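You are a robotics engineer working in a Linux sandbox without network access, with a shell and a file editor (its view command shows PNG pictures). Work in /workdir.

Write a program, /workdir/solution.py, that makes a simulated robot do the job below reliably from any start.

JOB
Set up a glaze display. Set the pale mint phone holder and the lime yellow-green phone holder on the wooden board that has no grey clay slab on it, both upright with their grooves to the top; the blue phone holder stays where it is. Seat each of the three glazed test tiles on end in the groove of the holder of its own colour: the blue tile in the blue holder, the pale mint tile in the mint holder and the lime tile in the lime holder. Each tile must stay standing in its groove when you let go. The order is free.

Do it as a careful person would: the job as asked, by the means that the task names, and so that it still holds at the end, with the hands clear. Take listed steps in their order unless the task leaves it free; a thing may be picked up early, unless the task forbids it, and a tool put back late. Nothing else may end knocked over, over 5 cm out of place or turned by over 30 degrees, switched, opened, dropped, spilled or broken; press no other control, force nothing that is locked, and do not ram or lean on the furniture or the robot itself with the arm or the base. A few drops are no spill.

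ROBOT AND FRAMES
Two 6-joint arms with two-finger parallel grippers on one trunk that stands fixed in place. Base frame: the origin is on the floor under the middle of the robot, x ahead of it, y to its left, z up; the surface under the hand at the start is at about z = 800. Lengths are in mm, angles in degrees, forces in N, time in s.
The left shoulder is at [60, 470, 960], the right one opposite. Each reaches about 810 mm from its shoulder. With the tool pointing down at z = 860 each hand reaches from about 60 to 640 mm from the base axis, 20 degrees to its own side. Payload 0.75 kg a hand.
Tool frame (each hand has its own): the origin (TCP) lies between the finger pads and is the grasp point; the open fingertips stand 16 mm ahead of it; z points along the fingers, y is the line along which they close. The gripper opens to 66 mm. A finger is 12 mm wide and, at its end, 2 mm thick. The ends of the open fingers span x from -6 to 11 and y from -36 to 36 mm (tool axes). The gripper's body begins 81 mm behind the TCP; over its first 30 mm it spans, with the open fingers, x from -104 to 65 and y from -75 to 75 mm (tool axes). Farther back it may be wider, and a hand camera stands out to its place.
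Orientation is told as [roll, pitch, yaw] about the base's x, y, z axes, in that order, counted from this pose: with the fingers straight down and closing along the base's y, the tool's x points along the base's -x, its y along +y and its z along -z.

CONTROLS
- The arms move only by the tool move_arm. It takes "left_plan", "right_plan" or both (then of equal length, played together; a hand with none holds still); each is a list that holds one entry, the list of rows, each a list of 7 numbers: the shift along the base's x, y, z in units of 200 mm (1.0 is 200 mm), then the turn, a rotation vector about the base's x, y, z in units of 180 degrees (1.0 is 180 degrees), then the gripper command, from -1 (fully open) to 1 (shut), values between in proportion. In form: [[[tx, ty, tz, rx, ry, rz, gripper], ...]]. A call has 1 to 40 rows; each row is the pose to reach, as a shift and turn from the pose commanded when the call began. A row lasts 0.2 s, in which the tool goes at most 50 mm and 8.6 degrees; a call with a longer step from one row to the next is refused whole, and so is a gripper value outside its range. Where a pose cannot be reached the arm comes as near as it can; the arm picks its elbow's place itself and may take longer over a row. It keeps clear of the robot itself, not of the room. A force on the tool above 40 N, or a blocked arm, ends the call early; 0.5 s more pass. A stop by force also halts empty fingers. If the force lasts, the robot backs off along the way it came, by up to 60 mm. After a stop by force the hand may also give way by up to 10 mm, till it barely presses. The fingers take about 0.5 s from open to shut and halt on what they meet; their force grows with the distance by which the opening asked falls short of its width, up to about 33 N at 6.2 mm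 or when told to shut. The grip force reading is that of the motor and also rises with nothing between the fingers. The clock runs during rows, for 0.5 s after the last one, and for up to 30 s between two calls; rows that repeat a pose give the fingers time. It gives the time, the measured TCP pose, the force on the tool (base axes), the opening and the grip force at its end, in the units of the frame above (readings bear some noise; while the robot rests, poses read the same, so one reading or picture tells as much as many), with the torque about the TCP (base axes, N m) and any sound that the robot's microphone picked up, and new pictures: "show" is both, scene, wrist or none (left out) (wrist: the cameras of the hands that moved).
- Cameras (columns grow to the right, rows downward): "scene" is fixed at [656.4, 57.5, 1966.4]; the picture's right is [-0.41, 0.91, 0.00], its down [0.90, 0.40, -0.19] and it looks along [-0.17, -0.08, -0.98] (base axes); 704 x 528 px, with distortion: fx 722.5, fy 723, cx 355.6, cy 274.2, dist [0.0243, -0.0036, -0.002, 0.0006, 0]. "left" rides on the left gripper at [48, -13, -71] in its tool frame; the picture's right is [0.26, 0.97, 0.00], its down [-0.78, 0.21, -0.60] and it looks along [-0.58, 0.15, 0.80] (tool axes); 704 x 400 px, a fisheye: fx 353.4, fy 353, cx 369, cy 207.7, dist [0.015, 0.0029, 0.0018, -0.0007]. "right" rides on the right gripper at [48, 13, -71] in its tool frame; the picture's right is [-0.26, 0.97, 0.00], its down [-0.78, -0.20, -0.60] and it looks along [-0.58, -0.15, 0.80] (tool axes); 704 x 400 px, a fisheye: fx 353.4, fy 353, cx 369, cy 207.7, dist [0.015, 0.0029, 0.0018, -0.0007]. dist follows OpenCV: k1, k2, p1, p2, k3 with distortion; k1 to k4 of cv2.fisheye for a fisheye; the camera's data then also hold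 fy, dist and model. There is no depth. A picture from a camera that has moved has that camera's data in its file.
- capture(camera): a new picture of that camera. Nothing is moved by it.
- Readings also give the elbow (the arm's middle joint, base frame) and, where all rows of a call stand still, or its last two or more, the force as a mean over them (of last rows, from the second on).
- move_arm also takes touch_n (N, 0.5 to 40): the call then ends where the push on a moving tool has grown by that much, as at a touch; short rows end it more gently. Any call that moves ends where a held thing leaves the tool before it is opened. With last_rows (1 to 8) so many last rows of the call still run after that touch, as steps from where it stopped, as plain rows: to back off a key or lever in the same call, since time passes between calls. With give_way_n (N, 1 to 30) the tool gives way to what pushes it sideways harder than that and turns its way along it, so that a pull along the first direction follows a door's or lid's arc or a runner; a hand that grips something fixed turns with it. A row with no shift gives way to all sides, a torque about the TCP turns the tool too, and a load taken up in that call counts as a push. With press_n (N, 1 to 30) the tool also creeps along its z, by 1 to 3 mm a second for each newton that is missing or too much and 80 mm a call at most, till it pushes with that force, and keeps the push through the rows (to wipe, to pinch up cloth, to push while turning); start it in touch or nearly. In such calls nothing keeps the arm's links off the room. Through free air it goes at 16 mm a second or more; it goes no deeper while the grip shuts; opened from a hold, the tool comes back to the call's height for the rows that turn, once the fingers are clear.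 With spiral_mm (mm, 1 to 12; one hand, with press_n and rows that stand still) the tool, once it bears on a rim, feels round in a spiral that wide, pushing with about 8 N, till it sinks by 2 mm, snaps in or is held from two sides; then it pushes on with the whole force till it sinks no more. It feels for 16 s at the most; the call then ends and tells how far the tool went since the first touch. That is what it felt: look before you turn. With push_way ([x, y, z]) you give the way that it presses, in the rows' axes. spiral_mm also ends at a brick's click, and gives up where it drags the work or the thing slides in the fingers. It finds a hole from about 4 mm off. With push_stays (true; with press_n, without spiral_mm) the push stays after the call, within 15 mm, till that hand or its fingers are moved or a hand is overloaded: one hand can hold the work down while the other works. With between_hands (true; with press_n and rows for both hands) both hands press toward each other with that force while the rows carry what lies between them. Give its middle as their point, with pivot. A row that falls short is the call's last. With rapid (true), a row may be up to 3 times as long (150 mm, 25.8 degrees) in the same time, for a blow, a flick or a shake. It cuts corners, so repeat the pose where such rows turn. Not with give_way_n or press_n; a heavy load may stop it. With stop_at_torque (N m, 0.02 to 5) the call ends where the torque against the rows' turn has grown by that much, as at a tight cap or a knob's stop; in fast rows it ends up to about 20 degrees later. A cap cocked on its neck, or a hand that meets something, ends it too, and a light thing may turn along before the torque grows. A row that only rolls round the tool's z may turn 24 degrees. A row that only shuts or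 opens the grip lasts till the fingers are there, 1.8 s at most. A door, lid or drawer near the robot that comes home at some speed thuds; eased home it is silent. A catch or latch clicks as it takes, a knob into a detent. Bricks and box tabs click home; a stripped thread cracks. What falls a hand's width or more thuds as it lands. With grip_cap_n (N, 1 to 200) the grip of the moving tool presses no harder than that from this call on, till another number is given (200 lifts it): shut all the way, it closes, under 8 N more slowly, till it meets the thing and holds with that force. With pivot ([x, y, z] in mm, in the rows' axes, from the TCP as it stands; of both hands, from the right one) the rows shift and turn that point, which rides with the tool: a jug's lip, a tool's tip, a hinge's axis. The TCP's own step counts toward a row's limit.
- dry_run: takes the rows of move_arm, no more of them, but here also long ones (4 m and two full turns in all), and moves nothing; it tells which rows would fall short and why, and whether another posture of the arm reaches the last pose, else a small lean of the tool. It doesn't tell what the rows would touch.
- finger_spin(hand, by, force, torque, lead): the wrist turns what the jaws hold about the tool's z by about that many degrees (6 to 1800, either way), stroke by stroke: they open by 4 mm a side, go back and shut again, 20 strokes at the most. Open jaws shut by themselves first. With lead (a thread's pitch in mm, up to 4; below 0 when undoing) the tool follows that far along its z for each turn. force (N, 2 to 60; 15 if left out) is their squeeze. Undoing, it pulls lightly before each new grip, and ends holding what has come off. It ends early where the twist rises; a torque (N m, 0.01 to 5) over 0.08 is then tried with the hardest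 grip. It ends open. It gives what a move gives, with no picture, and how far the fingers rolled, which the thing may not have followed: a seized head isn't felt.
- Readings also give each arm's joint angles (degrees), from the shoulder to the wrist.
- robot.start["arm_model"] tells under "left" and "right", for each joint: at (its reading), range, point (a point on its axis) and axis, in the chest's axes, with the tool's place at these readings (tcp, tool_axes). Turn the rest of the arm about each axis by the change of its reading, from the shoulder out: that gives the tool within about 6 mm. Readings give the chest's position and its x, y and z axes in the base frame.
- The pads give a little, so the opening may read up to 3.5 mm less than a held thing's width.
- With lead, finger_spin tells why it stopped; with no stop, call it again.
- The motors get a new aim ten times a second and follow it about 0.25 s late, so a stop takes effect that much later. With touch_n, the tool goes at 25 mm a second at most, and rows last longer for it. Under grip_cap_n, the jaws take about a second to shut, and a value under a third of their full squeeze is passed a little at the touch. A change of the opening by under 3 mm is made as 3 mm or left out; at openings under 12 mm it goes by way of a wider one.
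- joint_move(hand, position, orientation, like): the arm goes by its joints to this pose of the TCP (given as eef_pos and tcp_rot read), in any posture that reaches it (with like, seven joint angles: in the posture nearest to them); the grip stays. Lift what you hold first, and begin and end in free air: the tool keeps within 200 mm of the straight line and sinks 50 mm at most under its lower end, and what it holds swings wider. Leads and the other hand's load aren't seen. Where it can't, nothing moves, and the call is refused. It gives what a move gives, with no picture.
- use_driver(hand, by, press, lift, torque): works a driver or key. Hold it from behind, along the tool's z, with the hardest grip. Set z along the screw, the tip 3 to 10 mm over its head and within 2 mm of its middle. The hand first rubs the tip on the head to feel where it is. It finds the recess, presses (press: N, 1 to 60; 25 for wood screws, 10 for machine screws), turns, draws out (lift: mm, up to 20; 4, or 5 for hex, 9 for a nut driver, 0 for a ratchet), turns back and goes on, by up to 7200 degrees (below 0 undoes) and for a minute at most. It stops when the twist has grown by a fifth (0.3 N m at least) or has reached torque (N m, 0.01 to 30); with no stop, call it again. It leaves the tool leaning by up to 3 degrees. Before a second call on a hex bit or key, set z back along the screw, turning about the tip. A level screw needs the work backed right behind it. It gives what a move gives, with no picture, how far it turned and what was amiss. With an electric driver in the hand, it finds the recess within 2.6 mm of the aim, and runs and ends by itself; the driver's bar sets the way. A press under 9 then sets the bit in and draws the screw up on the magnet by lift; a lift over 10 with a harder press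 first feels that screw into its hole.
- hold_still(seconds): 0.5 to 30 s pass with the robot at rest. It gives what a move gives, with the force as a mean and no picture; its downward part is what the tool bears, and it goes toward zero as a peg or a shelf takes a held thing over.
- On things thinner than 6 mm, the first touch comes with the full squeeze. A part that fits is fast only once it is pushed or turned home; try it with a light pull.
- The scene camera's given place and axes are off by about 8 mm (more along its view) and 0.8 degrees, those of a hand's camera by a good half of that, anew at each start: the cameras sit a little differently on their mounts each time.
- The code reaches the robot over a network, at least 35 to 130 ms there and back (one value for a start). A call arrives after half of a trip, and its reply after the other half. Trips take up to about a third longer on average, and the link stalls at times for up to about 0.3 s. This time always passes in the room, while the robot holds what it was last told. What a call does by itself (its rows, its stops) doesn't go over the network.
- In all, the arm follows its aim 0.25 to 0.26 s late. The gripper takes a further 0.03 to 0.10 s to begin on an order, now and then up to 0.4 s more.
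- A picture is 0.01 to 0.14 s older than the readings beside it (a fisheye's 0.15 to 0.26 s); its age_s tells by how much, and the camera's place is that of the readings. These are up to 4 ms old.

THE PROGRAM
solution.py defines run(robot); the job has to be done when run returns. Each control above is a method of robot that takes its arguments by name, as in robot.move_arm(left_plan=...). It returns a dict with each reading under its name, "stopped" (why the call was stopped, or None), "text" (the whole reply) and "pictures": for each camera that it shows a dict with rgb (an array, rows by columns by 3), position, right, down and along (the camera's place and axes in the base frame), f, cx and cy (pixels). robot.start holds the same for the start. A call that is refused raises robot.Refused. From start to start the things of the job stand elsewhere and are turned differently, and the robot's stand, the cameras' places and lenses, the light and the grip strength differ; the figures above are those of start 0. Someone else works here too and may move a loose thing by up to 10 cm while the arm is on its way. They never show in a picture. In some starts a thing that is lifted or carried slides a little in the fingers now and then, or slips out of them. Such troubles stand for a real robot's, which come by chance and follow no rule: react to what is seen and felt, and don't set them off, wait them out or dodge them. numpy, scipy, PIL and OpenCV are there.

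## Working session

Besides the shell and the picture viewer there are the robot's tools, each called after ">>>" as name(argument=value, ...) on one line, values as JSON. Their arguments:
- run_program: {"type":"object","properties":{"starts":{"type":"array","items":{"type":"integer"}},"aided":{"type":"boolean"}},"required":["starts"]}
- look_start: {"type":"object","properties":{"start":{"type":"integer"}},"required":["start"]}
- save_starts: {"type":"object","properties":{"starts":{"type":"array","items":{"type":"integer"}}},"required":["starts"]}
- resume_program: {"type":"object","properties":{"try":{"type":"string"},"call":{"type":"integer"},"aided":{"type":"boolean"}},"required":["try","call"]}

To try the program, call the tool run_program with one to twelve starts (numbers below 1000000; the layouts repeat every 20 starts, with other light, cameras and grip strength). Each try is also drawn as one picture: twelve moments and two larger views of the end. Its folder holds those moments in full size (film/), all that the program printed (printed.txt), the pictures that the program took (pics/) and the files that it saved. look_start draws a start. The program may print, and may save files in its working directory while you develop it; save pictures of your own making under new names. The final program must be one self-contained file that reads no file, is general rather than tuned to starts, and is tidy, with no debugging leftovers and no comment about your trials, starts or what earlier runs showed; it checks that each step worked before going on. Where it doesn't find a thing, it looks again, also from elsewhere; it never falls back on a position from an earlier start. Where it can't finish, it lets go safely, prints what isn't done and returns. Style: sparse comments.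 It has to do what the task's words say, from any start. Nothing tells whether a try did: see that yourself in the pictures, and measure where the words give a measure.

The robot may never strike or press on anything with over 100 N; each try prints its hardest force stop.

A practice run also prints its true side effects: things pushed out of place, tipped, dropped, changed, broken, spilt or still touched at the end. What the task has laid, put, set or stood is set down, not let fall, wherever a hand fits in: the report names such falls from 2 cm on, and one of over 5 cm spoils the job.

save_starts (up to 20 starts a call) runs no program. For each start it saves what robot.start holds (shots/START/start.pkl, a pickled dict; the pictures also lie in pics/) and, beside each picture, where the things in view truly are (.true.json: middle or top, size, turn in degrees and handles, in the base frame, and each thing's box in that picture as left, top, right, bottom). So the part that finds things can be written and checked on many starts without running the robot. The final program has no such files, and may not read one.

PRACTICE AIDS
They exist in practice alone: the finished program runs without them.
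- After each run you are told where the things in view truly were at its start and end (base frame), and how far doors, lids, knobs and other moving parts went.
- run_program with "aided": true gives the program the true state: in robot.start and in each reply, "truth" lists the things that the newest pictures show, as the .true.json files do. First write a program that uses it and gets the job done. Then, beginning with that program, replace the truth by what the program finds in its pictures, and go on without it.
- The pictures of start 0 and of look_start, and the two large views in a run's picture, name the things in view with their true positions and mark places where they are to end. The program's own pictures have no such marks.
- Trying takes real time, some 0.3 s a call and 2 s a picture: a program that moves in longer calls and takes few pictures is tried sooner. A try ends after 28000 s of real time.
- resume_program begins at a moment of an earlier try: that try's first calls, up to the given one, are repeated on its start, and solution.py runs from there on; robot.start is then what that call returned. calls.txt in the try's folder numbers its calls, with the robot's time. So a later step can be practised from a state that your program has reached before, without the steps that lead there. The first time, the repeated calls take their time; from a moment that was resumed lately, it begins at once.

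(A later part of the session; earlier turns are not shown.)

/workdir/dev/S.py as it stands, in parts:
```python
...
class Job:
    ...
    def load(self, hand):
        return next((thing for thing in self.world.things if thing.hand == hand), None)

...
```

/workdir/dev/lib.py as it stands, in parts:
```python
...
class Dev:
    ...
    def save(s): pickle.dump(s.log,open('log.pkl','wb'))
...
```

>>> run_program(starts=[100,101,102,103,104,105])

```text
start 100: the program ran to its end; ended at 517 s after 261 calls; force stops 0; side effects: none; picture: runs/028_start100/film.png
truly, at the start (base frame, mm): mint phone holder middle [634.0, 205.0, 820.0], turned -51.0 degrees; ware board top [500.0, -50.0, 812.0], turned -90.0 degrees; lime green phone holder middle [551.0, -261.0, 820.0], turned 107.0 degrees; blue test tile middle [260.0, -51.0, 803.0], turned 119.0 degrees; blue phone holder groove top [500.0, -50.0, 817.0], turned -90.0 degrees; mint test tile middle [304.0, 70.0, 803.0], turned 67.0 degrees; mint phone holder groove top [639.0, 199.0, 806.0], turned -51.0 degrees; lime test tile middle [463.0, -389.0, 803.0], turned -171.0 degrees; lime green phone holder groove top [549.0, -254.0, 805.0], turned 107.0 degrees; needle tool middle [400.0, 734.0, 805.0], turned -90.0 degrees; clay lump middle [587.0, 748.0, 821.0]; clay slab middle [570.0, 480.0, 815.0]; slab board middle [615.0, 480.0, 806.0], turned -90.0 degrees; blue phone holder middle [500.0, -45.0, 830.0], turned -90.0 degrees; wooden pottery rib middle [680.0, 829.0, 802.0], turned -15.0 degrees; ware board middle [500.0, -50.0, 806.0], turned -90.0 degrees
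truly, at the end (base frame, mm): mint phone holder middle [444.0, 47.0, 832.0], turned 180.0 degrees; ware board top [500.0, -50.0, 812.0], turned -90.0 degrees; lime green phone holder middle [441.0, -147.0, 832.0], turned 180.0 degrees; blue test tile middle [501.0, -46.0, 855.0], turned 79.0 degrees; blue phone holder groove top [500.0, -50.0, 817.0], turned -90.0 degrees; mint test tile middle [439.0, 46.0, 856.0], turned 11.0 degrees; mint phone holder groove top [435.0, 47.0, 818.0], turned 180.0 degrees; lime test tile middle [437.0, -145.0, 855.0], turned 147.0 degrees; bisque phone holder middle [550.0, -549.0, 818.0], turned -10.0 degrees; clay slab middle [570.0, 480.0, 815.0]; phone charging pad middle [630.0, -715.0, 805.0], turned -90.0 degrees; slab board middle [615.0, 480.0, 806.0], turned -90.0 degrees; kiln power switch middle [567.0, -945.0, 961.0], turned to -12.0 degrees (shut -12.0, open 12.0); damp clay phone holder middle [690.0, -551.0, 819.0], turned 10.0 degrees
truly, parts that move: banding wheel turns from 0 (shut) to 360 (open) degrees: 0 at the start, 0 to 0 on the way, 0 at the end; kiln power switch turns from -12 (shut) to 12 (open) degrees: -12 at the start, -12 to -12 on the way, -12 at the end; kiln door latch turns from 0 (shut) to 90 (open) degrees: -0 at the start, -0 to -0 on the way, -0 at the end
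the left arm stopped: stopped in row 8 (left hand): the held thing left the tool; the commanded pose is now the measured one
the right arm stopped: stopped in row 8 (right hand): the held thing left the tool; the commanded pose is now the measured one
The display is set up.

start 101: the program ran to its end; ended at 420 s after 198 calls; force stops 0; side effects: none; picture: runs/028_start101/film.png
truly, at the start (base frame, mm): mint phone holder middle [606.0, 252.0, 820.0], turned 103.0 degrees; ware board top [500.0, 0.0, 812.0], turned -90.0 degrees; lime green phone holder middle [525.0, -280.0, 820.0], turned 92.0 degrees; blue test tile middle [328.0, -46.0, 803.0], turned 7.0 degrees; blue phone holder groove top [500.0, 0.0, 817.0], turned -90.0 degrees; mint test tile middle [411.0, 238.0, 803.0], turned -92.0 degrees; mint phone holder groove top [604.0, 260.0, 806.0], turned 103.0 degrees; lime test tile middle [265.0, -241.0, 803.0], turned 83.0 degrees; lime green phone holder groove top [525.0, -273.0, 805.0], turned 92.0 degrees; needle tool middle [400.0, 784.0, 805.0], turned -90.0 degrees; blue phone holder middle [500.0, 5.0, 830.0], turned -90.0 degrees; ware board middle [500.0, 0.0, 806.0], turned -90.0 degrees; clay lump middle [587.0, 798.0, 821.0]; clay slab middle [570.0, 530.0, 815.0]; slab board middle [615.0, 530.0, 806.0], turned -90.0 degrees; slab guide stick middle [680.0, 522.0, 815.0], turned -90.0 degrees
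truly, at the end (base frame, mm): mint phone holder middle [446.0, 95.0, 832.0], turned 91.0 degrees; ware board top [500.0, 0.0, 812.0], turned -90.0 degrees; lime green phone holder middle [443.0, -98.0, 832.0], turned 180.0 degrees; blue test tile middle [500.0, 3.0, 855.0], turned 79.0 degrees; blue phone holder groove top [500.0, 0.0, 817.0], turned -90.0 degrees; mint test tile middle [448.0, 101.0, 856.0], turned 50.0 degrees; mint phone holder groove top [446.0, 103.0, 818.0], turned 91.0 degrees; lime test tile middle [439.0, -96.0, 855.0], turned 133.0 degrees; bisque phone holder middle [550.0, -499.0, 818.0], turned -10.0 degrees; clay slab middle [570.0, 530.0, 815.0]; kiln power switch middle [567.0, -895.0, 961.0], turned to -12.0 degrees (shut -12.0, open 12.0); slab board middle [615.0, 530.0, 806.0], turned -90.0 degrees; phone charging pad middle [630.0, -665.0, 805.0], turned -90.0 degrees; kiln door latch middle [608.0, -841.0, 1198.0], turned to -0.0 degrees (shut 0.0, open 90.0); slab guide stick middle [680.0, 522.0, 815.0], turned -90.0 degrees
truly, parts that move: banding wheel turns from 0 (shut) to 360 (open) degrees: 0 at the start, 0 to 0 on the way, 0 at the end; kiln door latch turns from 0 (shut) to 90 (open) degrees: -0 at the start, -0 to -0 on the way, -0 at the end; kiln power switch turns from -12 (shut) to 12 (open) degrees: -12 at the start, -12 to -12 on the way, -12 at the end
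The display is set up.

start 102: the program ran to its end; ended at 470 s after 231 calls; force stops 0; side effects: none; picture: runs/028_start102/film.png
truly, at the start (base frame, mm): mint phone holder middle [579.0, 225.0, 820.0], turned -84.0 degrees; ware board top [500.0, 0.0, 812.0], turned -90.0 degrees; lime green phone holder middle [526.0, -364.0, 820.0], turned -146.0 degrees; blue test tile middle [298.0, -98.0, 803.0], turned -179.0 degrees; blue phone holder groove top [500.0, 0.0, 817.0], turned -90.0 degrees; mint test tile middle [299.0, 122.0, 803.0], turned 94.0 degrees; mint phone holder groove top [580.0, 217.0, 806.0], turned -84.0 degrees; lime test tile middle [260.0, -316.0, 803.0], turned -92.0 degrees; lime green phone holder groove top [520.0, -368.0, 805.0], turned -146.0 degrees; needle tool middle [400.0, 784.0, 805.0], turned -90.0 degrees; clay lump middle [587.0, 798.0, 821.0]; clay slab middle [570.0, 530.0, 815.0]; slab board middle [615.0, 530.0, 806.0], turned -90.0 degrees; blue phone holder middle [500.0, 5.0, 830.0], turned -90.0 degrees; ware board middle [500.0, 0.0, 806.0], turned -90.0 degrees; slab guide stick middle [680.0, 522.0, 815.0], turned -90.0 degrees
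truly, at the end (base frame, mm): mint phone holder middle [445.0, 95.0, 832.0], turned -179.0 degrees; lime green phone holder middle [446.0, -94.0, 832.0], turned 180.0 degrees; blue test tile middle [502.0, 4.0, 855.0], turned -100.0 degrees; blue phone holder groove top [500.0, 0.0, 817.0], turned -90.0 degrees; mint test tile middle [440.0, 94.0, 856.0], turned 23.0 degrees; mint phone holder groove top [437.0, 95.0, 818.0], turned -179.0 degrees; lime test tile middle [443.0, -92.0, 855.0], turned -82.0 degrees; lime green phone holder groove top [439.0, -94.0, 817.0], turned 180.0 degrees; needle tool middle [400.0, 784.0, 805.0], turned -90.0 degrees; bisque phone holder middle [550.0, -499.0, 818.0], turned -10.0 degrees; clay slab middle [570.0, 530.0, 815.0]; kiln power switch middle [567.0, -895.0, 961.0], turned to -12.0 degrees (shut -12.0, open 12.0); clay lump middle [587.0, 798.0, 821.0]; slab board middle [615.0, 530.0, 806.0], turned -90.0 degrees; phone charging pad middle [630.0, -665.0, 805.0], turned -90.0 degrees; slab guide stick middle [680.0, 522.0, 815.0], turned -90.0 degrees
truly, parts that move: banding wheel turns from 0 (shut) to 360 (open) degrees: 0 at the start, 0 to 0 on the way, 0 at the end; kiln door latch turns from 0 (shut) to 90 (open) degrees: -0 at the start, -0 to -0 on the way, -0 at the end; kiln power switch turns from -12 (shut) to 12 (open) degrees: -12 at the start, -12 to -12 on the way, -12 at the end
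The display is set up.

start 103: the program ran to its end; ended at 481 s after 232 calls; force stops 0; side effects: none; picture: runs/028_start103/film.png
truly, at the start (base frame, mm): mint phone holder middle [529.0, 212.0, 820.0], turned 99.0 degrees; ware board top [500.0, 0.0, 812.0], turned -90.0 degrees; lime green phone holder middle [559.0, -253.0, 820.0], turned -93.0 degrees; blue test tile middle [332.0, -65.0, 803.0], turned 137.0 degrees; blue phone holder groove top [500.0, 0.0, 817.0], turned -90.0 degrees; mint test tile middle [363.0, 258.0, 803.0], turned 124.0 degrees; mint phone holder groove top [528.0, 220.0, 806.0], turned 99.0 degrees; lime test tile middle [422.0, -337.0, 803.0], turned -16.0 degrees; lime green phone holder groove top [559.0, -260.0, 805.0], turned -93.0 degrees; blue phone holder middle [500.0, 5.0, 830.0], turned -90.0 degrees; ware board middle [500.0, 0.0, 806.0], turned -90.0 degrees; banding wheel middle [690.0, -320.0, 854.0], turned to 0.0 degrees (shut 0.0, open 360.0); banding wheel base middle [690.0, -320.0, 820.0], turned -90.0 degrees
truly, at the end (base frame, mm): mint phone holder middle [445.0, 94.0, 832.0], turned 179.0 degrees; ware board top [500.0, 0.0, 812.0], turned -90.0 degrees; lime green phone holder middle [447.0, -95.0, 832.0], turned -179.0 degrees; blue test tile middle [500.0, 4.0, 855.0], turned -101.0 degrees; blue phone holder groove top [500.0, 0.0, 817.0], turned -90.0 degrees; mint test tile middle [440.0, 91.0, 856.0], turned -13.0 degrees; mint phone holder groove top [436.0, 94.0, 818.0], turned 179.0 degrees; lime test tile middle [446.0, -93.0, 855.0], turned -177.0 degrees; lime green phone holder groove top [440.0, -95.0, 817.0], turned -179.0 degrees; needle tool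 middle [400.0, 784.0, 805.0], turned -90.0 degrees; bisque phone holder middle [550.0, -499.0, 818.0], turned -10.0 degrees; clay slab middle [570.0, 530.0, 815.0]; kiln power switch middle [567.0, -895.0, 961.0], turned to -12.0 degrees (shut -12.0, open 12.0); phone charging pad middle [630.0, -665.0, 805.0], turned -90.0 degrees; slab board middle [615.0, 530.0, 806.0], turned -90.0 degrees; slab guide stick middle [680.0, 522.0, 815.0], turned -90.0 degrees
truly, parts that move: banding wheel turns from 0 (shut) to 360 (open) degrees: 0 at the start, 0 to 0 on the way, 0 at the end; kiln power switch turns from -12 (shut) to 12 (open) degrees: -12 at the start, -12 to -12 on the way, -12 at the end; kiln door latch turns from 0 (shut) to 90 (open) degrees: -0 at the start, -0 to -0 on the way, -0 at the end
The display is set up.

start 104: the program ran to its end; ended at 563 s after 289 calls; force stops 0; side effects: none; picture: runs/028_start104/film.png
truly, at the start (base frame, mm): mint phone holder middle [619.0, 225.0, 820.0], turned 97.0 degrees; ware board top [550.0, 0.0, 812.0], turned -90.0 degrees; lime green phone holder middle [604.0, -280.0, 820.0], turned 159.0 degrees; blue test tile middle [317.0, 0.0, 803.0], turned 77.0 degrees; blue phone holder groove top [550.0, 0.0, 817.0], turned -90.0 degrees; mint test tile middle [494.0, 346.0, 803.0], turned 10.0 degrees; mint phone holder groove top [618.0, 233.0, 806.0], turned 97.0 degrees; lime test tile middle [346.0, -354.0, 803.0], turned -146.0 degrees; lime green phone holder groove top [598.0, -278.0, 805.0], turned 159.0 degrees; needle tool middle [450.0, 784.0, 805.0], turned -90.0 degrees; blue phone holder middle [550.0, 5.0, 830.0], turned -90.0 degrees; ware board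 middle [550.0, 0.0, 806.0], turned -90.0 degrees; clay lump middle [637.0, 798.0, 821.0]; clay slab middle [620.0, 530.0, 815.0]; bisque phone holder middle [600.0, -499.0, 818.0], turned -10.0 degrees; banding wheel middle [740.0, -320.0, 854.0], turned to 0.0 degrees (shut 0.0, open 360.0)
truly, at the end (base frame, mm): mint phone holder middle [494.0, 93.0, 832.0], turned 90.0 degrees; ware board top [550.0, 0.0, 812.0], turned -90.0 degrees; lime green phone holder middle [497.0, -96.0, 832.0], turned 178.0 degrees; blue test tile middle [552.0, 3.0, 855.0], turned 80.0 degrees; blue phone holder groove top [550.0, 0.0, 817.0], turned -90.0 degrees; mint test tile middle [494.0, 97.0, 856.0], turned 51.0 degrees; mint phone holder groove top [494.0, 102.0, 818.0], turned 90.0 degrees; lime test tile middle [493.0, -94.0, 855.0], turned 143.0 degrees; lime green phone holder groove top [490.0, -95.0, 817.0], turned 178.0 degrees; needle tool middle [450.0, 784.0, 805.0], turned -90.0 degrees; bisque phone holder middle [600.0, -499.0, 818.0], turned -10.0 degrees; clay slab middle [620.0, 530.0, 815.0]; kiln power switch middle [617.0, -895.0, 961.0], turned to -12.0 degrees (shut -12.0, open 12.0); clay lump middle [637.0, 798.0, 821.0]; phone charging pad middle [680.0, -665.0, 805.0], turned -90.0 degrees; slab board middle [665.0, 530.0, 806.0], turned -90.0 degrees
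truly, parts that move: banding wheel turns from 0 (shut) to 360 (open) degrees: 0 at the start, 0 to 0 on the way, 0 at the end; kiln power switch turns from -12 (shut) to 12 (open) degrees: -12 at the start, -12 to -12 on the way, -12 at the end
the left arm stopped: stopped in row 7 (left hand): the held thing left the tool; the commanded pose is now the measured one
The display is set up.

start 105: the program ran to its end; ended at 593 s after 284 calls; force stops 0; side effects: none; picture: runs/028_start105/film.png
truly, at the start (base frame, mm): mint phone holder middle [605.0, 329.0, 820.0], turned -114.0 degrees; ware board top [550.0, 50.0, 812.0], turned -90.0 degrees; lime green phone holder middle [589.0, -292.0, 820.0], turned -98.0 degrees; blue test tile middle [331.0, 1.0, 803.0], turned -53.0 degrees; blue phone holder groove top [550.0, 50.0, 817.0], turned -90.0 degrees; mint test tile middle [450.0, 281.0, 803.0], turned 83.0 degrees; mint phone holder groove top [602.0, 322.0, 806.0], turned -114.0 degrees; lime test tile middle [435.0, -334.0, 803.0], turned -102.0 degrees; lime green phone holder groove top [588.0, -299.0, 805.0], turned -98.0 degrees; needle tool middle [450.0, 834.0, 805.0], turned -90.0 degrees; blue phone holder middle [550.0, 55.0, 830.0], turned -90.0 degrees; ware board middle [550.0, 50.0, 806.0], turned -90.0 degrees; clay slab middle [620.0, 580.0, 815.0]; clay lump middle [637.0, 848.0, 821.0]; bisque phone holder middle [600.0, -449.0, 818.0], turned -10.0 degrees; banding wheel middle [740.0, -270.0, 854.0], turned to 0.0 degrees (shut 0.0, open 360.0)
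truly, at the end (base frame, mm): mint phone holder middle [494.0, 147.0, 832.0], turned 179.0 degrees; ware board top [550.0, 50.0, 812.0], turned -90.0 degrees; lime green phone holder middle [495.0, -42.0, 832.0], turned -90.0 degrees; blue test tile middle [554.0, 45.0, 855.0], turned 84.0 degrees; blue phone holder groove top [550.0, 49.0, 817.0], turned -90.0 degrees; mint test tile middle [490.0, 143.0, 856.0], turned -11.0 degrees; mint phone holder groove top [485.0, 147.0, 818.0], turned 179.0 degrees; lime test tile middle [496.0, -45.0, 855.0], turned 132.0 degrees; lime green phone holder groove top [495.0, -49.0, 817.0], turned -90.0 degrees; needle tool middle [450.0, 834.0, 805.0], turned -90.0 degrees; clay slab middle [620.0, 580.0, 815.0]; kiln power switch middle [617.0, -845.0, 961.0], turned to -12.0 degrees (shut -12.0, open 12.0); bisque phone holder middle [600.0, -449.0, 818.0], turned -10.0 degrees; slab board middle [665.0, 580.0, 806.0], turned -90.0 degrees; phone charging pad middle [680.0, -615.0, 805.0], turned -90.0 degrees; clay lump middle [637.0, 848.0, 821.0]
truly, parts that move: banding wheel turns from 0 (shut) to 360 (open) degrees: 0 at the start, 0 to 0 on the way, 0 at the end; kiln power switch turns from -12 (shut) to 12 (open) degrees: -12 at the start, -12 to -12 on the way, -12 at the end; kiln door latch turns from 0 (shut) to 90 (open) degrees: -0 at the start, -0 to -0 on the way, -0 at the end
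The display is set up.
```

View /workdir/runs/028_start100/film.png

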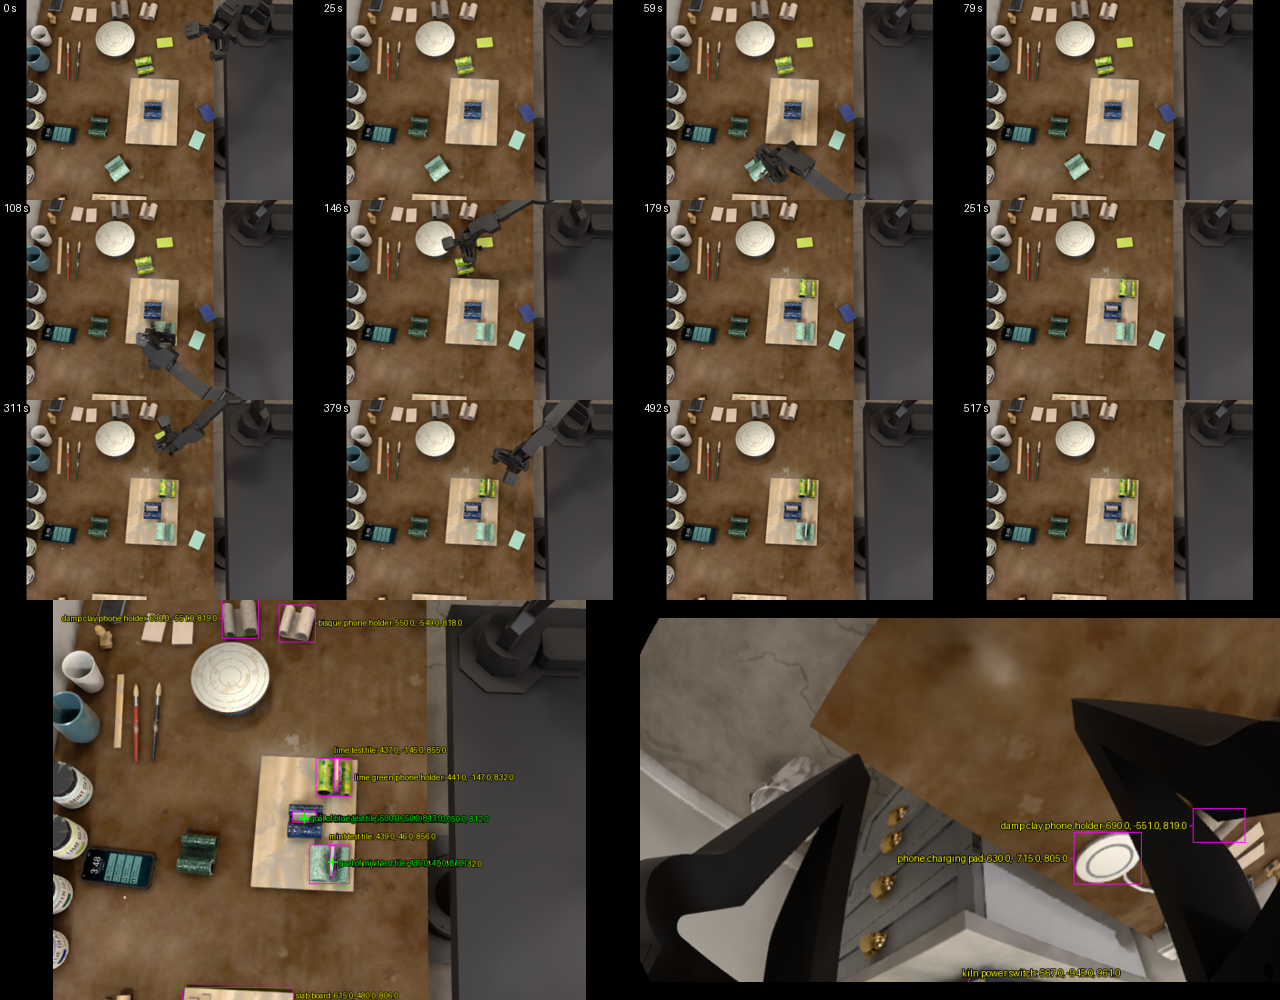

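```bash
cd /workdir && for s in 100 101 102 103 104 105; do echo == $s; cat runs/028_start$s/printed.txt; ls runs/028_start$s/film | tail -4; done; ls runs/028_start100
```

```text
== 100
the left arm stopped: stopped in row 8 (left hand): the held thing left the tool; the commanded pose is now the measured one
the right arm stopped: stopped in row 8 (right hand): the held thing left the tool; the commanded pose is now the measured one
The display is set up.
08_311s.png
09_379s.png
10_492s.png
11_517s.png
== 101
The display is set up.
08_237s.png
09_298s.png
10_369s.png
11_420s.png
== 102
The display is set up.
08_283s.png
09_339s.png
10_443s.png
11_470s.png
== 103
The display is set up.
08_294s.png
09_363s.png
10_480s.png
11_481s.png
== 104
the left arm stopped: stopped in row 7 (left hand): the held thing left the tool; the commanded pose is now the measured one
The display is set up.
08_395s.png
09_511s.png
10_532s.png
11_563s.png
== 105
The display is set up.
08_406s.png
09_528s.png
10_546s.png
11_593s.png
calls.txt
film
film.png
pics
printed.txt
solution.py
```

```bash
cd /workdir && cat > dev/ends.py <<'EOF'
import sys,glob,os
from PIL import Image, ImageDraw
import numpy as np, json
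runs=sys.argv[1:]
ims=[]
for r in runs:
    d=glob.glob(f'/workdir/runs/*{r}')[-1]
    fs=sorted(glob.glob(d+'/pics/*scene.png'))
    im=Image.open(fs[-1]).convert('RGB')
    ims.append((os.path.basename(d),im,fs[-1]))
W=420
out=Image.new('RGB',(W*3,W*((len(ims)+2)//3)))
for i,(n,im,f) in enumerate(ims):
    c=json.load(open(f[:-4]+'.json'))
    p=np.array([490,0,830.])-np.array(c['position'])
    u=c['cx']+c['f']*p@np.array(c['right'])/(p@np.array(c['along']))
    v=c['cy']+c['f']*p@np.array(c['down'])/(p@np.array(c['along']))
    t=im.crop((int(u-130),int(v-130),int(u+130),int(v+130))).resize((W,W),Image.LANCZOS)
    ImageDraw.Draw(t).text((4,4),n,fill='yellow')
    out.paste(t,((i%3)*W,(i//3)*W))
out.save('/workdir/view/ends.png')
EOF
ls runs/028_start100/pics | tail -4; cat runs/028_start100/pics/$(ls runs/028_start100/pics | grep scene.json | tail -1); python dev/ends.py start100 start101 start102 start103 start104 start105
```

```text
291_right.json
291_right.png
296_scene.json
296_scene.png
{"position": [451.3, 262.4, 1981.1], "right": [-0.9997, -0.0253, 0.0], "down": [-0.0243, 0.9604, -0.2774], "along": [0.007, -0.2773, -0.9607], "f": 722.5, "cx": 355.6, "cy": 274.2, "fy": 723.0, "dist": [0.0243, -0.0036, -0.002, 0.0006, 0], "model": "radial", "age_s": 0.116}
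```

View /workdir/view/ends.png

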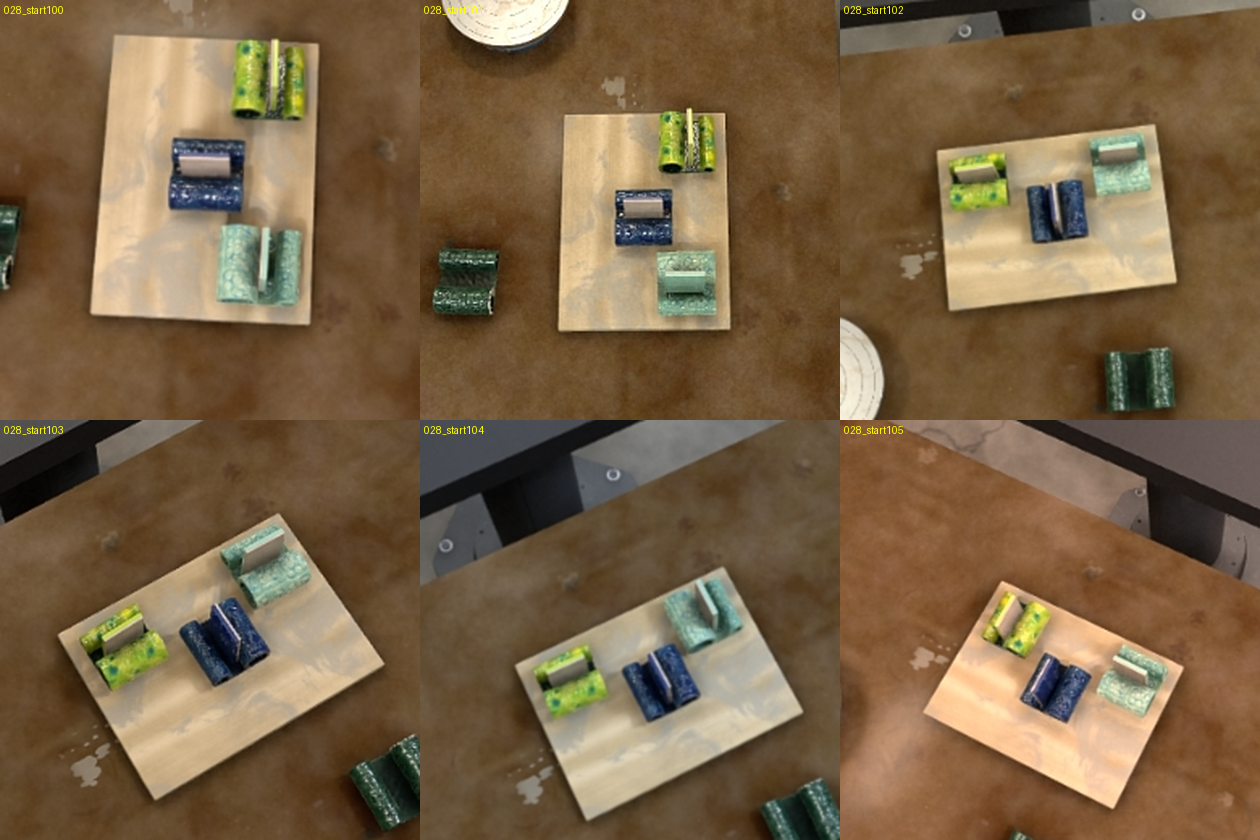

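>>> run_program(starts=[106,107,108,109,110,111,112])

```text
start 106: the program ran to its end; ended at 502 s after 239 calls; force stops 0; side effects: none; picture: runs/029_start106/film.png
truly, at the start (base frame, mm): mint phone holder middle [551.0, 263.0, 820.0], turned 67.0 degrees; ware board top [500.0, 0.0, 812.0], turned -90.0 degrees; lime green phone holder middle [496.0, -328.0, 820.0], turned -77.0 degrees; blue test tile middle [269.0, -123.0, 803.0], turned 121.0 degrees; blue phone holder groove top [500.0, 0.0, 817.0], turned -90.0 degrees; mint test tile middle [377.0, 345.0, 803.0], turned 82.0 degrees; mint phone holder groove top [554.0, 271.0, 806.0], turned 67.0 degrees; lime test tile middle [350.0, -333.0, 803.0], turned 70.0 degrees; lime green phone holder groove top [498.0, -335.0, 805.0], turned -77.0 degrees; needle tool middle [400.0, 784.0, 805.0], turned -90.0 degrees; blue phone holder middle [500.0, 5.0, 830.0], turned -90.0 degrees; clay lump middle [587.0, 798.0, 821.0]; ware board middle [500.0, 0.0, 806.0], turned -90.0 degrees; clay slab middle [570.0, 530.0, 815.0]; slab board middle [615.0, 530.0, 806.0], turned -90.0 degrees
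truly, at the end (base frame, mm): mint phone holder middle [445.0, 96.0, 832.0], turned -179.0 degrees; ware board top [500.0, 0.0, 812.0], turned -90.0 degrees; lime green phone holder middle [445.0, -95.0, 832.0], turned -180.0 degrees; blue test tile middle [502.0, 4.0, 855.0], turned 80.0 degrees; blue phone holder groove top [500.0, 0.0, 817.0], turned -90.0 degrees; mint test tile middle [441.0, 95.0, 856.0], turned 16.0 degrees; mint phone holder groove top [437.0, 96.0, 818.0], turned -179.0 degrees; lime test tile middle [443.0, -93.0, 855.0], turned -95.0 degrees; bisque phone holder middle [550.0, -499.0, 818.0], turned -10.0 degrees; clay slab middle [570.0, 530.0, 815.0]; kiln power switch middle [567.0, -895.0, 961.0], turned to -12.0 degrees (shut -12.0, open 12.0); slab board middle [615.0, 530.0, 806.0], turned -90.0 degrees; phone charging pad middle [630.0, -665.0, 805.0], turned -90.0 degrees; slab guide stick middle [680.0, 522.0, 815.0], turned -90.0 degrees
truly, parts that move: banding wheel turns from 0 (shut) to 360 (open) degrees: 0 at the start, 0 to 0 on the way, 0 at the end; kiln door latch turns from 0 (shut) to 90 (open) degrees: -0 at the start, -0 to -0 on the way, -0 at the end; kiln power switch turns from -12 (shut) to 12 (open) degrees: -12 at the start, -12 to -12 on the way, -12 at the end
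the blue tile is not where it was
The display is set up.

start 107: the program ran to its end; ended at 463 s after 233 calls; force stops 0; side effects: none; picture: runs/029_start107/film.png
truly, at the start (base frame, mm): mint phone holder middle [567.0, 202.0, 820.0], turned 176.0 degrees; ware board top [550.0, 0.0, 812.0], turned -90.0 degrees; lime green phone holder middle [591.0, -271.0, 820.0], turned 141.0 degrees; blue test tile middle [357.0, -60.0, 803.0], turned 173.0 degrees; blue phone holder groove top [550.0, 0.0, 817.0], turned -90.0 degrees; mint test tile middle [342.0, 153.0, 803.0], turned 77.0 degrees; mint phone holder groove top [559.0, 203.0, 806.0], turned 176.0 degrees; lime test tile middle [410.0, -352.0, 803.0], turned 90.0 degrees; lime green phone holder groove top [586.0, -267.0, 805.0], turned 141.0 degrees; needle tool middle [450.0, 784.0, 805.0], turned -90.0 degrees; clay lump middle [637.0, 798.0, 821.0]; clay slab middle [620.0, 530.0, 815.0]; blue phone holder middle [550.0, 5.0, 830.0], turned -90.0 degrees; ware board middle [550.0, 0.0, 806.0], turned -90.0 degrees; slab board middle [665.0, 530.0, 806.0], turned -90.0 degrees; bisque phone holder middle [600.0, -499.0, 818.0], turned -10.0 degrees
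truly, at the end (base frame, mm): mint phone holder middle [495.0, 97.0, 832.0], turned 180.0 degrees; ware board top [550.0, 0.0, 812.0], turned -90.0 degrees; lime green phone holder middle [495.0, -95.0, 832.0], turned 178.0 degrees; blue test tile middle [550.0, 5.0, 855.0], turned 92.0 degrees; blue phone holder groove top [550.0, 0.0, 817.0], turned -90.0 degrees; mint test tile middle [491.0, 94.0, 856.0], turned -4.0 degrees; mint phone holder groove top [486.0, 97.0, 818.0], turned 180.0 degrees; lime test tile middle [493.0, -93.0, 855.0], turned -95.0 degrees; needle tool middle [450.0, 784.0, 805.0], turned -90.0 degrees; clay slab middle [620.0, 530.0, 815.0]; bisque phone holder middle [600.0, -499.0, 818.0], turned -10.0 degrees; kiln power switch middle [617.0, -895.0, 961.0], turned to -12.0 degrees (shut -12.0, open 12.0); slab board middle [665.0, 530.0, 806.0], turned -90.0 degrees; phone charging pad middle [680.0, -665.0, 805.0], turned -90.0 degrees
truly, parts that move: kiln power switch turns from -12 (shut) to 12 (open) degrees: -12 at the start, -12 to -12 on the way, -12 at the end; banding wheel turns from 0 (shut) to 360 (open) degrees: 0 at the start, 0 to 0 on the way, 0 at the end
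The display is set up.

start 108: the program ran to its end; ended at 420 s after 200 calls; force stops 0; side effects: none; picture: runs/029_start108/film.png
truly, at the start (base frame, mm): mint phone holder middle [520.0, 212.0, 820.0], turned -140.0 degrees; ware board top [500.0, -50.0, 812.0], turned -90.0 degrees; lime green phone holder middle [541.0, -313.0, 820.0], turned 142.0 degrees; blue test tile middle [310.0, -81.0, 803.0], turned 92.0 degrees; blue phone holder groove top [500.0, -50.0, 817.0], turned -90.0 degrees; mint test tile middle [291.0, 260.0, 803.0], turned 43.0 degrees; mint phone holder groove top [514.0, 207.0, 806.0], turned -140.0 degrees; lime test tile middle [292.0, -218.0, 803.0], turned -76.0 degrees; lime green phone holder groove top [536.0, -309.0, 805.0], turned 142.0 degrees; needle tool middle [400.0, 734.0, 805.0], turned -90.0 degrees; clay lump middle [587.0, 748.0, 821.0]; blue phone holder middle [500.0, -45.0, 830.0], turned -90.0 degrees; wooden pottery rib middle [681.0, 829.0, 802.0], turned -15.0 degrees; ware board middle [500.0, -50.0, 806.0], turned -90.0 degrees; clay slab middle [570.0, 480.0, 815.0]; slab board middle [615.0, 480.0, 806.0], turned -90.0 degrees
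truly, at the end (base frame, mm): mint phone holder middle [447.0, 42.0, 832.0], turned 180.0 degrees; ware board top [500.0, -50.0, 812.0], turned -90.0 degrees; lime green phone holder middle [443.0, -142.0, 832.0], turned 179.0 degrees; blue test tile middle [504.0, -46.0, 855.0], turned 81.0 degrees; blue phone holder groove top [500.0, -50.0, 817.0], turned -90.0 degrees; mint test tile middle [441.0, 42.0, 856.0], turned 23.0 degrees; mint phone holder groove top [439.0, 42.0, 818.0], turned 180.0 degrees; lime test tile middle [440.0, -141.0, 855.0], turned 133.0 degrees; bisque phone holder middle [550.0, -549.0, 818.0], turned -10.0 degrees; clay slab middle [570.0, 480.0, 815.0]; phone charging pad middle [630.0, -715.0, 805.0], turned -90.0 degrees; slab board middle [615.0, 480.0, 806.0], turned -90.0 degrees; kiln power switch middle [567.0, -945.0, 961.0], turned to -12.0 degrees (shut -12.0, open 12.0); damp clay phone holder middle [689.0, -551.0, 819.0], turned 10.0 degrees
truly, parts that move: banding wheel turns from 0 (shut) to 360 (open) degrees: 0 at the start, 0 to 0 on the way, 0 at the end; kiln power switch turns from -12 (shut) to 12 (open) degrees: -12 at the start, -12 to -12 on the way, -12 at the end
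The display is set up.

start 109: the program ran to its end; ended at 557 s after 280 calls; force stops 0; side effects: none; picture: runs/029_start109/film.png
truly, at the start (base frame, mm): mint phone holder middle [633.0, 247.0, 820.0], turned 28.0 degrees; ware board top [500.0, 0.0, 812.0], turned -90.0 degrees; lime green phone holder middle [504.0, -387.0, 820.0], turned 123.0 degrees; blue test tile middle [266.0, 46.0, 803.0], turned 175.0 degrees; blue phone holder groove top [500.0, 0.0, 817.0], turned -90.0 degrees; mint test tile middle [266.0, 197.0, 803.0], turned -150.0 degrees; mint phone holder groove top [640.0, 251.0, 806.0], turned 28.0 degrees; lime test tile middle [263.0, -262.0, 803.0], turned -114.0 degrees; lime green phone holder groove top [500.0, -381.0, 805.0], turned 123.0 degrees; needle tool middle [400.0, 784.0, 805.0], turned -90.0 degrees; clay lump middle [587.0, 798.0, 821.0]; clay slab middle [570.0, 530.0, 815.0]; slab board middle [615.0, 530.0, 806.0], turned -90.0 degrees; blue phone holder middle [500.0, 5.0, 830.0], turned -90.0 degrees; ware board middle [500.0, 0.0, 806.0], turned -90.0 degrees; slab guide stick middle [680.0, 522.0, 815.0], turned -90.0 degrees
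truly, at the end (base frame, mm): mint phone holder middle [446.0, 94.0, 832.0], turned 90.0 degrees; ware board top [500.0, 0.0, 812.0], turned -90.0 degrees; lime green phone holder middle [444.0, -98.0, 832.0], turned 179.0 degrees; blue test tile middle [501.0, 5.0, 855.0], turned 80.0 degrees; blue phone holder groove top [501.0, 1.0, 817.0], turned -90.0 degrees; mint test tile middle [448.0, 99.0, 856.0], turned 52.0 degrees; mint phone holder groove top [446.0, 102.0, 818.0], turned 90.0 degrees; lime test tile middle [443.0, -96.0, 855.0], turned 51.0 degrees; lime green phone holder groove top [437.0, -98.0, 817.0], turned 179.0 degrees; needle tool middle [400.0, 784.0, 805.0], turned -90.0 degrees; bisque phone holder middle [550.0, -499.0, 818.0], turned -10.0 degrees; clay slab middle [570.0, 530.0, 815.0]; kiln power switch middle [567.0, -895.0, 961.0], turned to -12.0 degrees (shut -12.0, open 12.0); phone charging pad middle [630.0, -665.0, 805.0], turned -90.0 degrees; slab board middle [615.0, 530.0, 806.0], turned -90.0 degrees; slab guide stick middle [680.0, 522.0, 815.0], turned -90.0 degrees
truly, parts that move: banding wheel turns from 0 (shut) to 360 (open) degrees: 0 at the start, 0 to 0 on the way, 0 at the end; phone side button slides from 0 (shut) to 1 (open) mm: -0 at the start, -0 to -0 on the way, -0 at the end; kiln power switch turns from -12 (shut) to 12 (open) degrees: -12 at the start, -12 to -12 on the way, -12 at the end
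The display is set up.

start 110: the program ran to its end; ended at 535 s after 260 calls; force stops 0; side effects: none; picture: runs/029_start110/film.png
truly, at the start (base frame, mm): mint phone holder middle [638.0, 209.0, 820.0], turned -128.0 degrees; ware board top [500.0, -50.0, 812.0], turned -90.0 degrees; lime green phone holder middle [548.0, -318.0, 820.0], turned 102.0 degrees; blue test tile middle [321.0, -77.0, 803.0], turned -12.0 degrees; blue phone holder groove top [500.0, -50.0, 817.0], turned -90.0 degrees; mint test tile middle [373.0, 221.0, 803.0], turned -8.0 degrees; mint phone holder groove top [633.0, 203.0, 806.0], turned -128.0 degrees; lime test tile middle [397.0, -362.0, 803.0], turned 50.0 degrees; lime green phone holder groove top [547.0, -311.0, 805.0], turned 102.0 degrees; needle tool middle [400.0, 734.0, 805.0], turned -90.0 degrees; clay lump middle [587.0, 748.0, 821.0]; blue phone holder middle [500.0, -45.0, 830.0], turned -90.0 degrees; ware board middle [500.0, -50.0, 806.0], turned -90.0 degrees; clay slab middle [570.0, 480.0, 815.0]; slab board middle [615.0, 480.0, 806.0], turned -90.0 degrees; wooden pottery rib middle [681.0, 829.0, 802.0], turned -15.0 degrees
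truly, at the end (base frame, mm): mint phone holder middle [443.0, 48.0, 832.0], turned 180.0 degrees; ware board top [500.0, -50.0, 812.0], turned -90.0 degrees; lime green phone holder middle [446.0, -146.0, 832.0], turned -180.0 degrees; blue test tile middle [501.0, -46.0, 855.0], turned -101.0 degrees; blue phone holder groove top [500.0, -50.0, 817.0], turned -90.0 degrees; mint test tile middle [439.0, 46.0, 856.0], turned -173.0 degrees; mint phone holder groove top [435.0, 48.0, 818.0], turned 180.0 degrees; lime test tile middle [443.0, -145.0, 855.0], turned -60.0 degrees; lime green phone holder groove top [439.0, -146.0, 817.0], turned -180.0 degrees; bisque phone holder middle [550.0, -549.0, 818.0], turned -10.0 degrees; clay slab middle [570.0, 480.0, 815.0]; phone charging pad middle [630.0, -715.0, 805.0], turned -90.0 degrees; slab board middle [615.0, 480.0, 806.0], turned -90.0 degrees; kiln power switch middle [567.0, -945.0, 961.0], turned to -12.0 degrees (shut -12.0, open 12.0); damp clay phone holder middle [689.0, -551.0, 819.0], turned 10.0 degrees
truly, parts that move: banding wheel turns from 0 (shut) to 360 (open) degrees: 0 at the start, 0 to 0 on the way, 0 at the end; kiln door latch turns from 0 (shut) to 90 (open) degrees: -0 at the start, -0 to -0 on the way, -0 at the end; kiln power switch turns from -12 (shut) to 12 (open) degrees: -12 at the start, -12 to -12 on the way, -12 at the end
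the blue tile is not where it should be
The display is set up.

start 111: the program ran to its end; ended at 459 s after 222 calls; force stops 0; side effects: none; picture: runs/029_start111/film.png
truly, at the start (base frame, mm): mint phone holder middle [632.0, 260.0, 820.0], turned 32.0 degrees; ware board top [500.0, 0.0, 812.0], turned -90.0 degrees; lime green phone holder middle [526.0, -358.0, 820.0], turned 164.0 degrees; blue test tile middle [280.0, -196.0, 803.0], turned -125.0 degrees; blue phone holder groove top [500.0, 0.0, 817.0], turned -90.0 degrees; mint test tile middle [355.0, 376.0, 803.0], turned -166.0 degrees; mint phone holder groove top [639.0, 264.0, 806.0], turned 32.0 degrees; lime test tile middle [319.0, -316.0, 803.0], turned -89.0 degrees; lime green phone holder groove top [519.0, -356.0, 805.0], turned 164.0 degrees; needle tool middle [400.0, 784.0, 805.0], turned -90.0 degrees; clay lump middle [587.0, 798.0, 821.0]; blue phone holder middle [500.0, 5.0, 830.0], turned -90.0 degrees; ware board middle [500.0, 0.0, 806.0], turned -90.0 degrees; clay slab middle [570.0, 530.0, 815.0]; wooden pottery rib middle [680.0, 879.0, 802.0], turned -15.0 degrees; slab board middle [615.0, 530.0, 806.0], turned -90.0 degrees
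truly, at the end (base frame, mm): mint phone holder middle [444.0, 96.0, 832.0], turned 90.0 degrees; ware board top [500.0, 0.0, 812.0], turned -90.0 degrees; lime green phone holder middle [443.0, -98.0, 832.0], turned -179.0 degrees; blue test tile middle [501.0, 4.0, 855.0], turned -101.0 degrees; blue phone holder groove top [500.0, 0.0, 817.0], turned -90.0 degrees; mint test tile middle [445.0, 101.0, 856.0], turned -132.0 degrees; mint phone holder groove top [444.0, 105.0, 818.0], turned 90.0 degrees; lime test tile middle [440.0, -95.0, 855.0], turned -67.0 degrees; lime green phone holder groove top [436.0, -98.0, 817.0], turned -179.0 degrees; needle tool middle [400.0, 784.0, 805.0], turned -90.0 degrees; bisque phone holder middle [550.0, -499.0, 818.0], turned -10.0 degrees; clay slab middle [570.0, 530.0, 815.0]; kiln power switch middle [567.0, -895.0, 961.0], turned to -12.0 degrees (shut -12.0, open 12.0); clay lump middle [587.0, 798.0, 821.0]; phone charging pad middle [630.0, -665.0, 805.0], turned -90.0 degrees; slab board middle [615.0, 530.0, 806.0], turned -90.0 degrees
truly, parts that move: kiln power switch turns from -12 (shut) to 12 (open) degrees: -12 at the start, -12 to -12 on the way, -12 at the end; banding wheel turns from 0 (shut) to 360 (open) degrees: 0 at the start, 0 to 0 on the way, 0 at the end
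the blue tile is not where it should be
the blue tile is not where it was
the right arm stopped: stopped in row 17 (right hand): the held thing left the tool; the commanded pose is now the measured one
The display is set up.

start 112: the program ran to its end; ended at 531 s after 259 calls; force stops 0; side effects: none; picture: runs/029_start112/film.png
truly, at the start (base frame, mm): mint phone holder middle [600.0, 159.0, 820.0], turned 1.0 degrees; ware board top [550.0, -50.0, 812.0], turned -90.0 degrees; lime green phone holder middle [555.0, -366.0, 820.0], turned 178.0 degrees; blue test tile middle [326.0, -87.0, 803.0], turned -117.0 degrees; blue phone holder groove top [550.0, -50.0, 817.0], turned -90.0 degrees; mint test tile middle [333.0, 95.0, 803.0], turned -40.0 degrees; mint phone holder groove top [608.0, 159.0, 806.0], turned 1.0 degrees; lime test tile middle [402.0, -290.0, 803.0], turned -41.0 degrees; lime green phone holder groove top [548.0, -366.0, 805.0], turned 178.0 degrees; needle tool middle [450.0, 734.0, 805.0], turned -90.0 degrees; clay lump middle [637.0, 748.0, 821.0]; banding wheel middle [740.0, -370.0, 854.0], turned to 0.0 degrees (shut 0.0, open 360.0); bisque phone holder middle [600.0, -549.0, 818.0], turned -10.0 degrees; blue phone holder middle [550.0, -45.0, 830.0], turned -90.0 degrees; clay slab middle [620.0, 480.0, 815.0]; ware board middle [550.0, -50.0, 806.0], turned -90.0 degrees
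truly, at the end (base frame, mm): mint phone holder middle [494.0, 45.0, 832.0], turned 91.0 degrees; ware board top [550.0, -50.0, 812.0], turned -90.0 degrees; lime green phone holder middle [493.0, -148.0, 832.0], turned -180.0 degrees; blue test tile middle [551.0, -44.0, 855.0], turned 91.0 degrees; blue phone holder groove top [550.0, -50.0, 817.0], turned -90.0 degrees; mint test tile middle [496.0, 49.0, 856.0], turned 91.0 degrees; mint phone holder groove top [493.0, 53.0, 818.0], turned 91.0 degrees; lime test tile middle [490.0, -146.0, 855.0], turned -64.0 degrees; bisque phone holder middle [600.0, -549.0, 818.0], turned -10.0 degrees; clay slab middle [620.0, 480.0, 815.0]; phone charging pad middle [680.0, -715.0, 805.0], turned -90.0 degrees; kiln power switch middle [617.0, -945.0, 961.0], turned to -12.0 degrees (shut -12.0, open 12.0); slab board middle [665.0, 480.0, 806.0], turned -90.0 degrees
truly, parts that move: banding wheel turns from 0 (shut) to 360 (open) degrees: 0 at the start, 0 to 0 on the way, 0 at the end; kiln power switch turns from -12 (shut) to 12 (open) degrees: -12 at the start, -12 to -12 on the way, -12 at the end
the blue tile is not where it was
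the blue tile was not seen in its groove
The display is set up.
```

```bash
cd /workdir && python dev/ends.py start106 start107 start108 start109 start110 start111 start112
```

```text
(no output)
```

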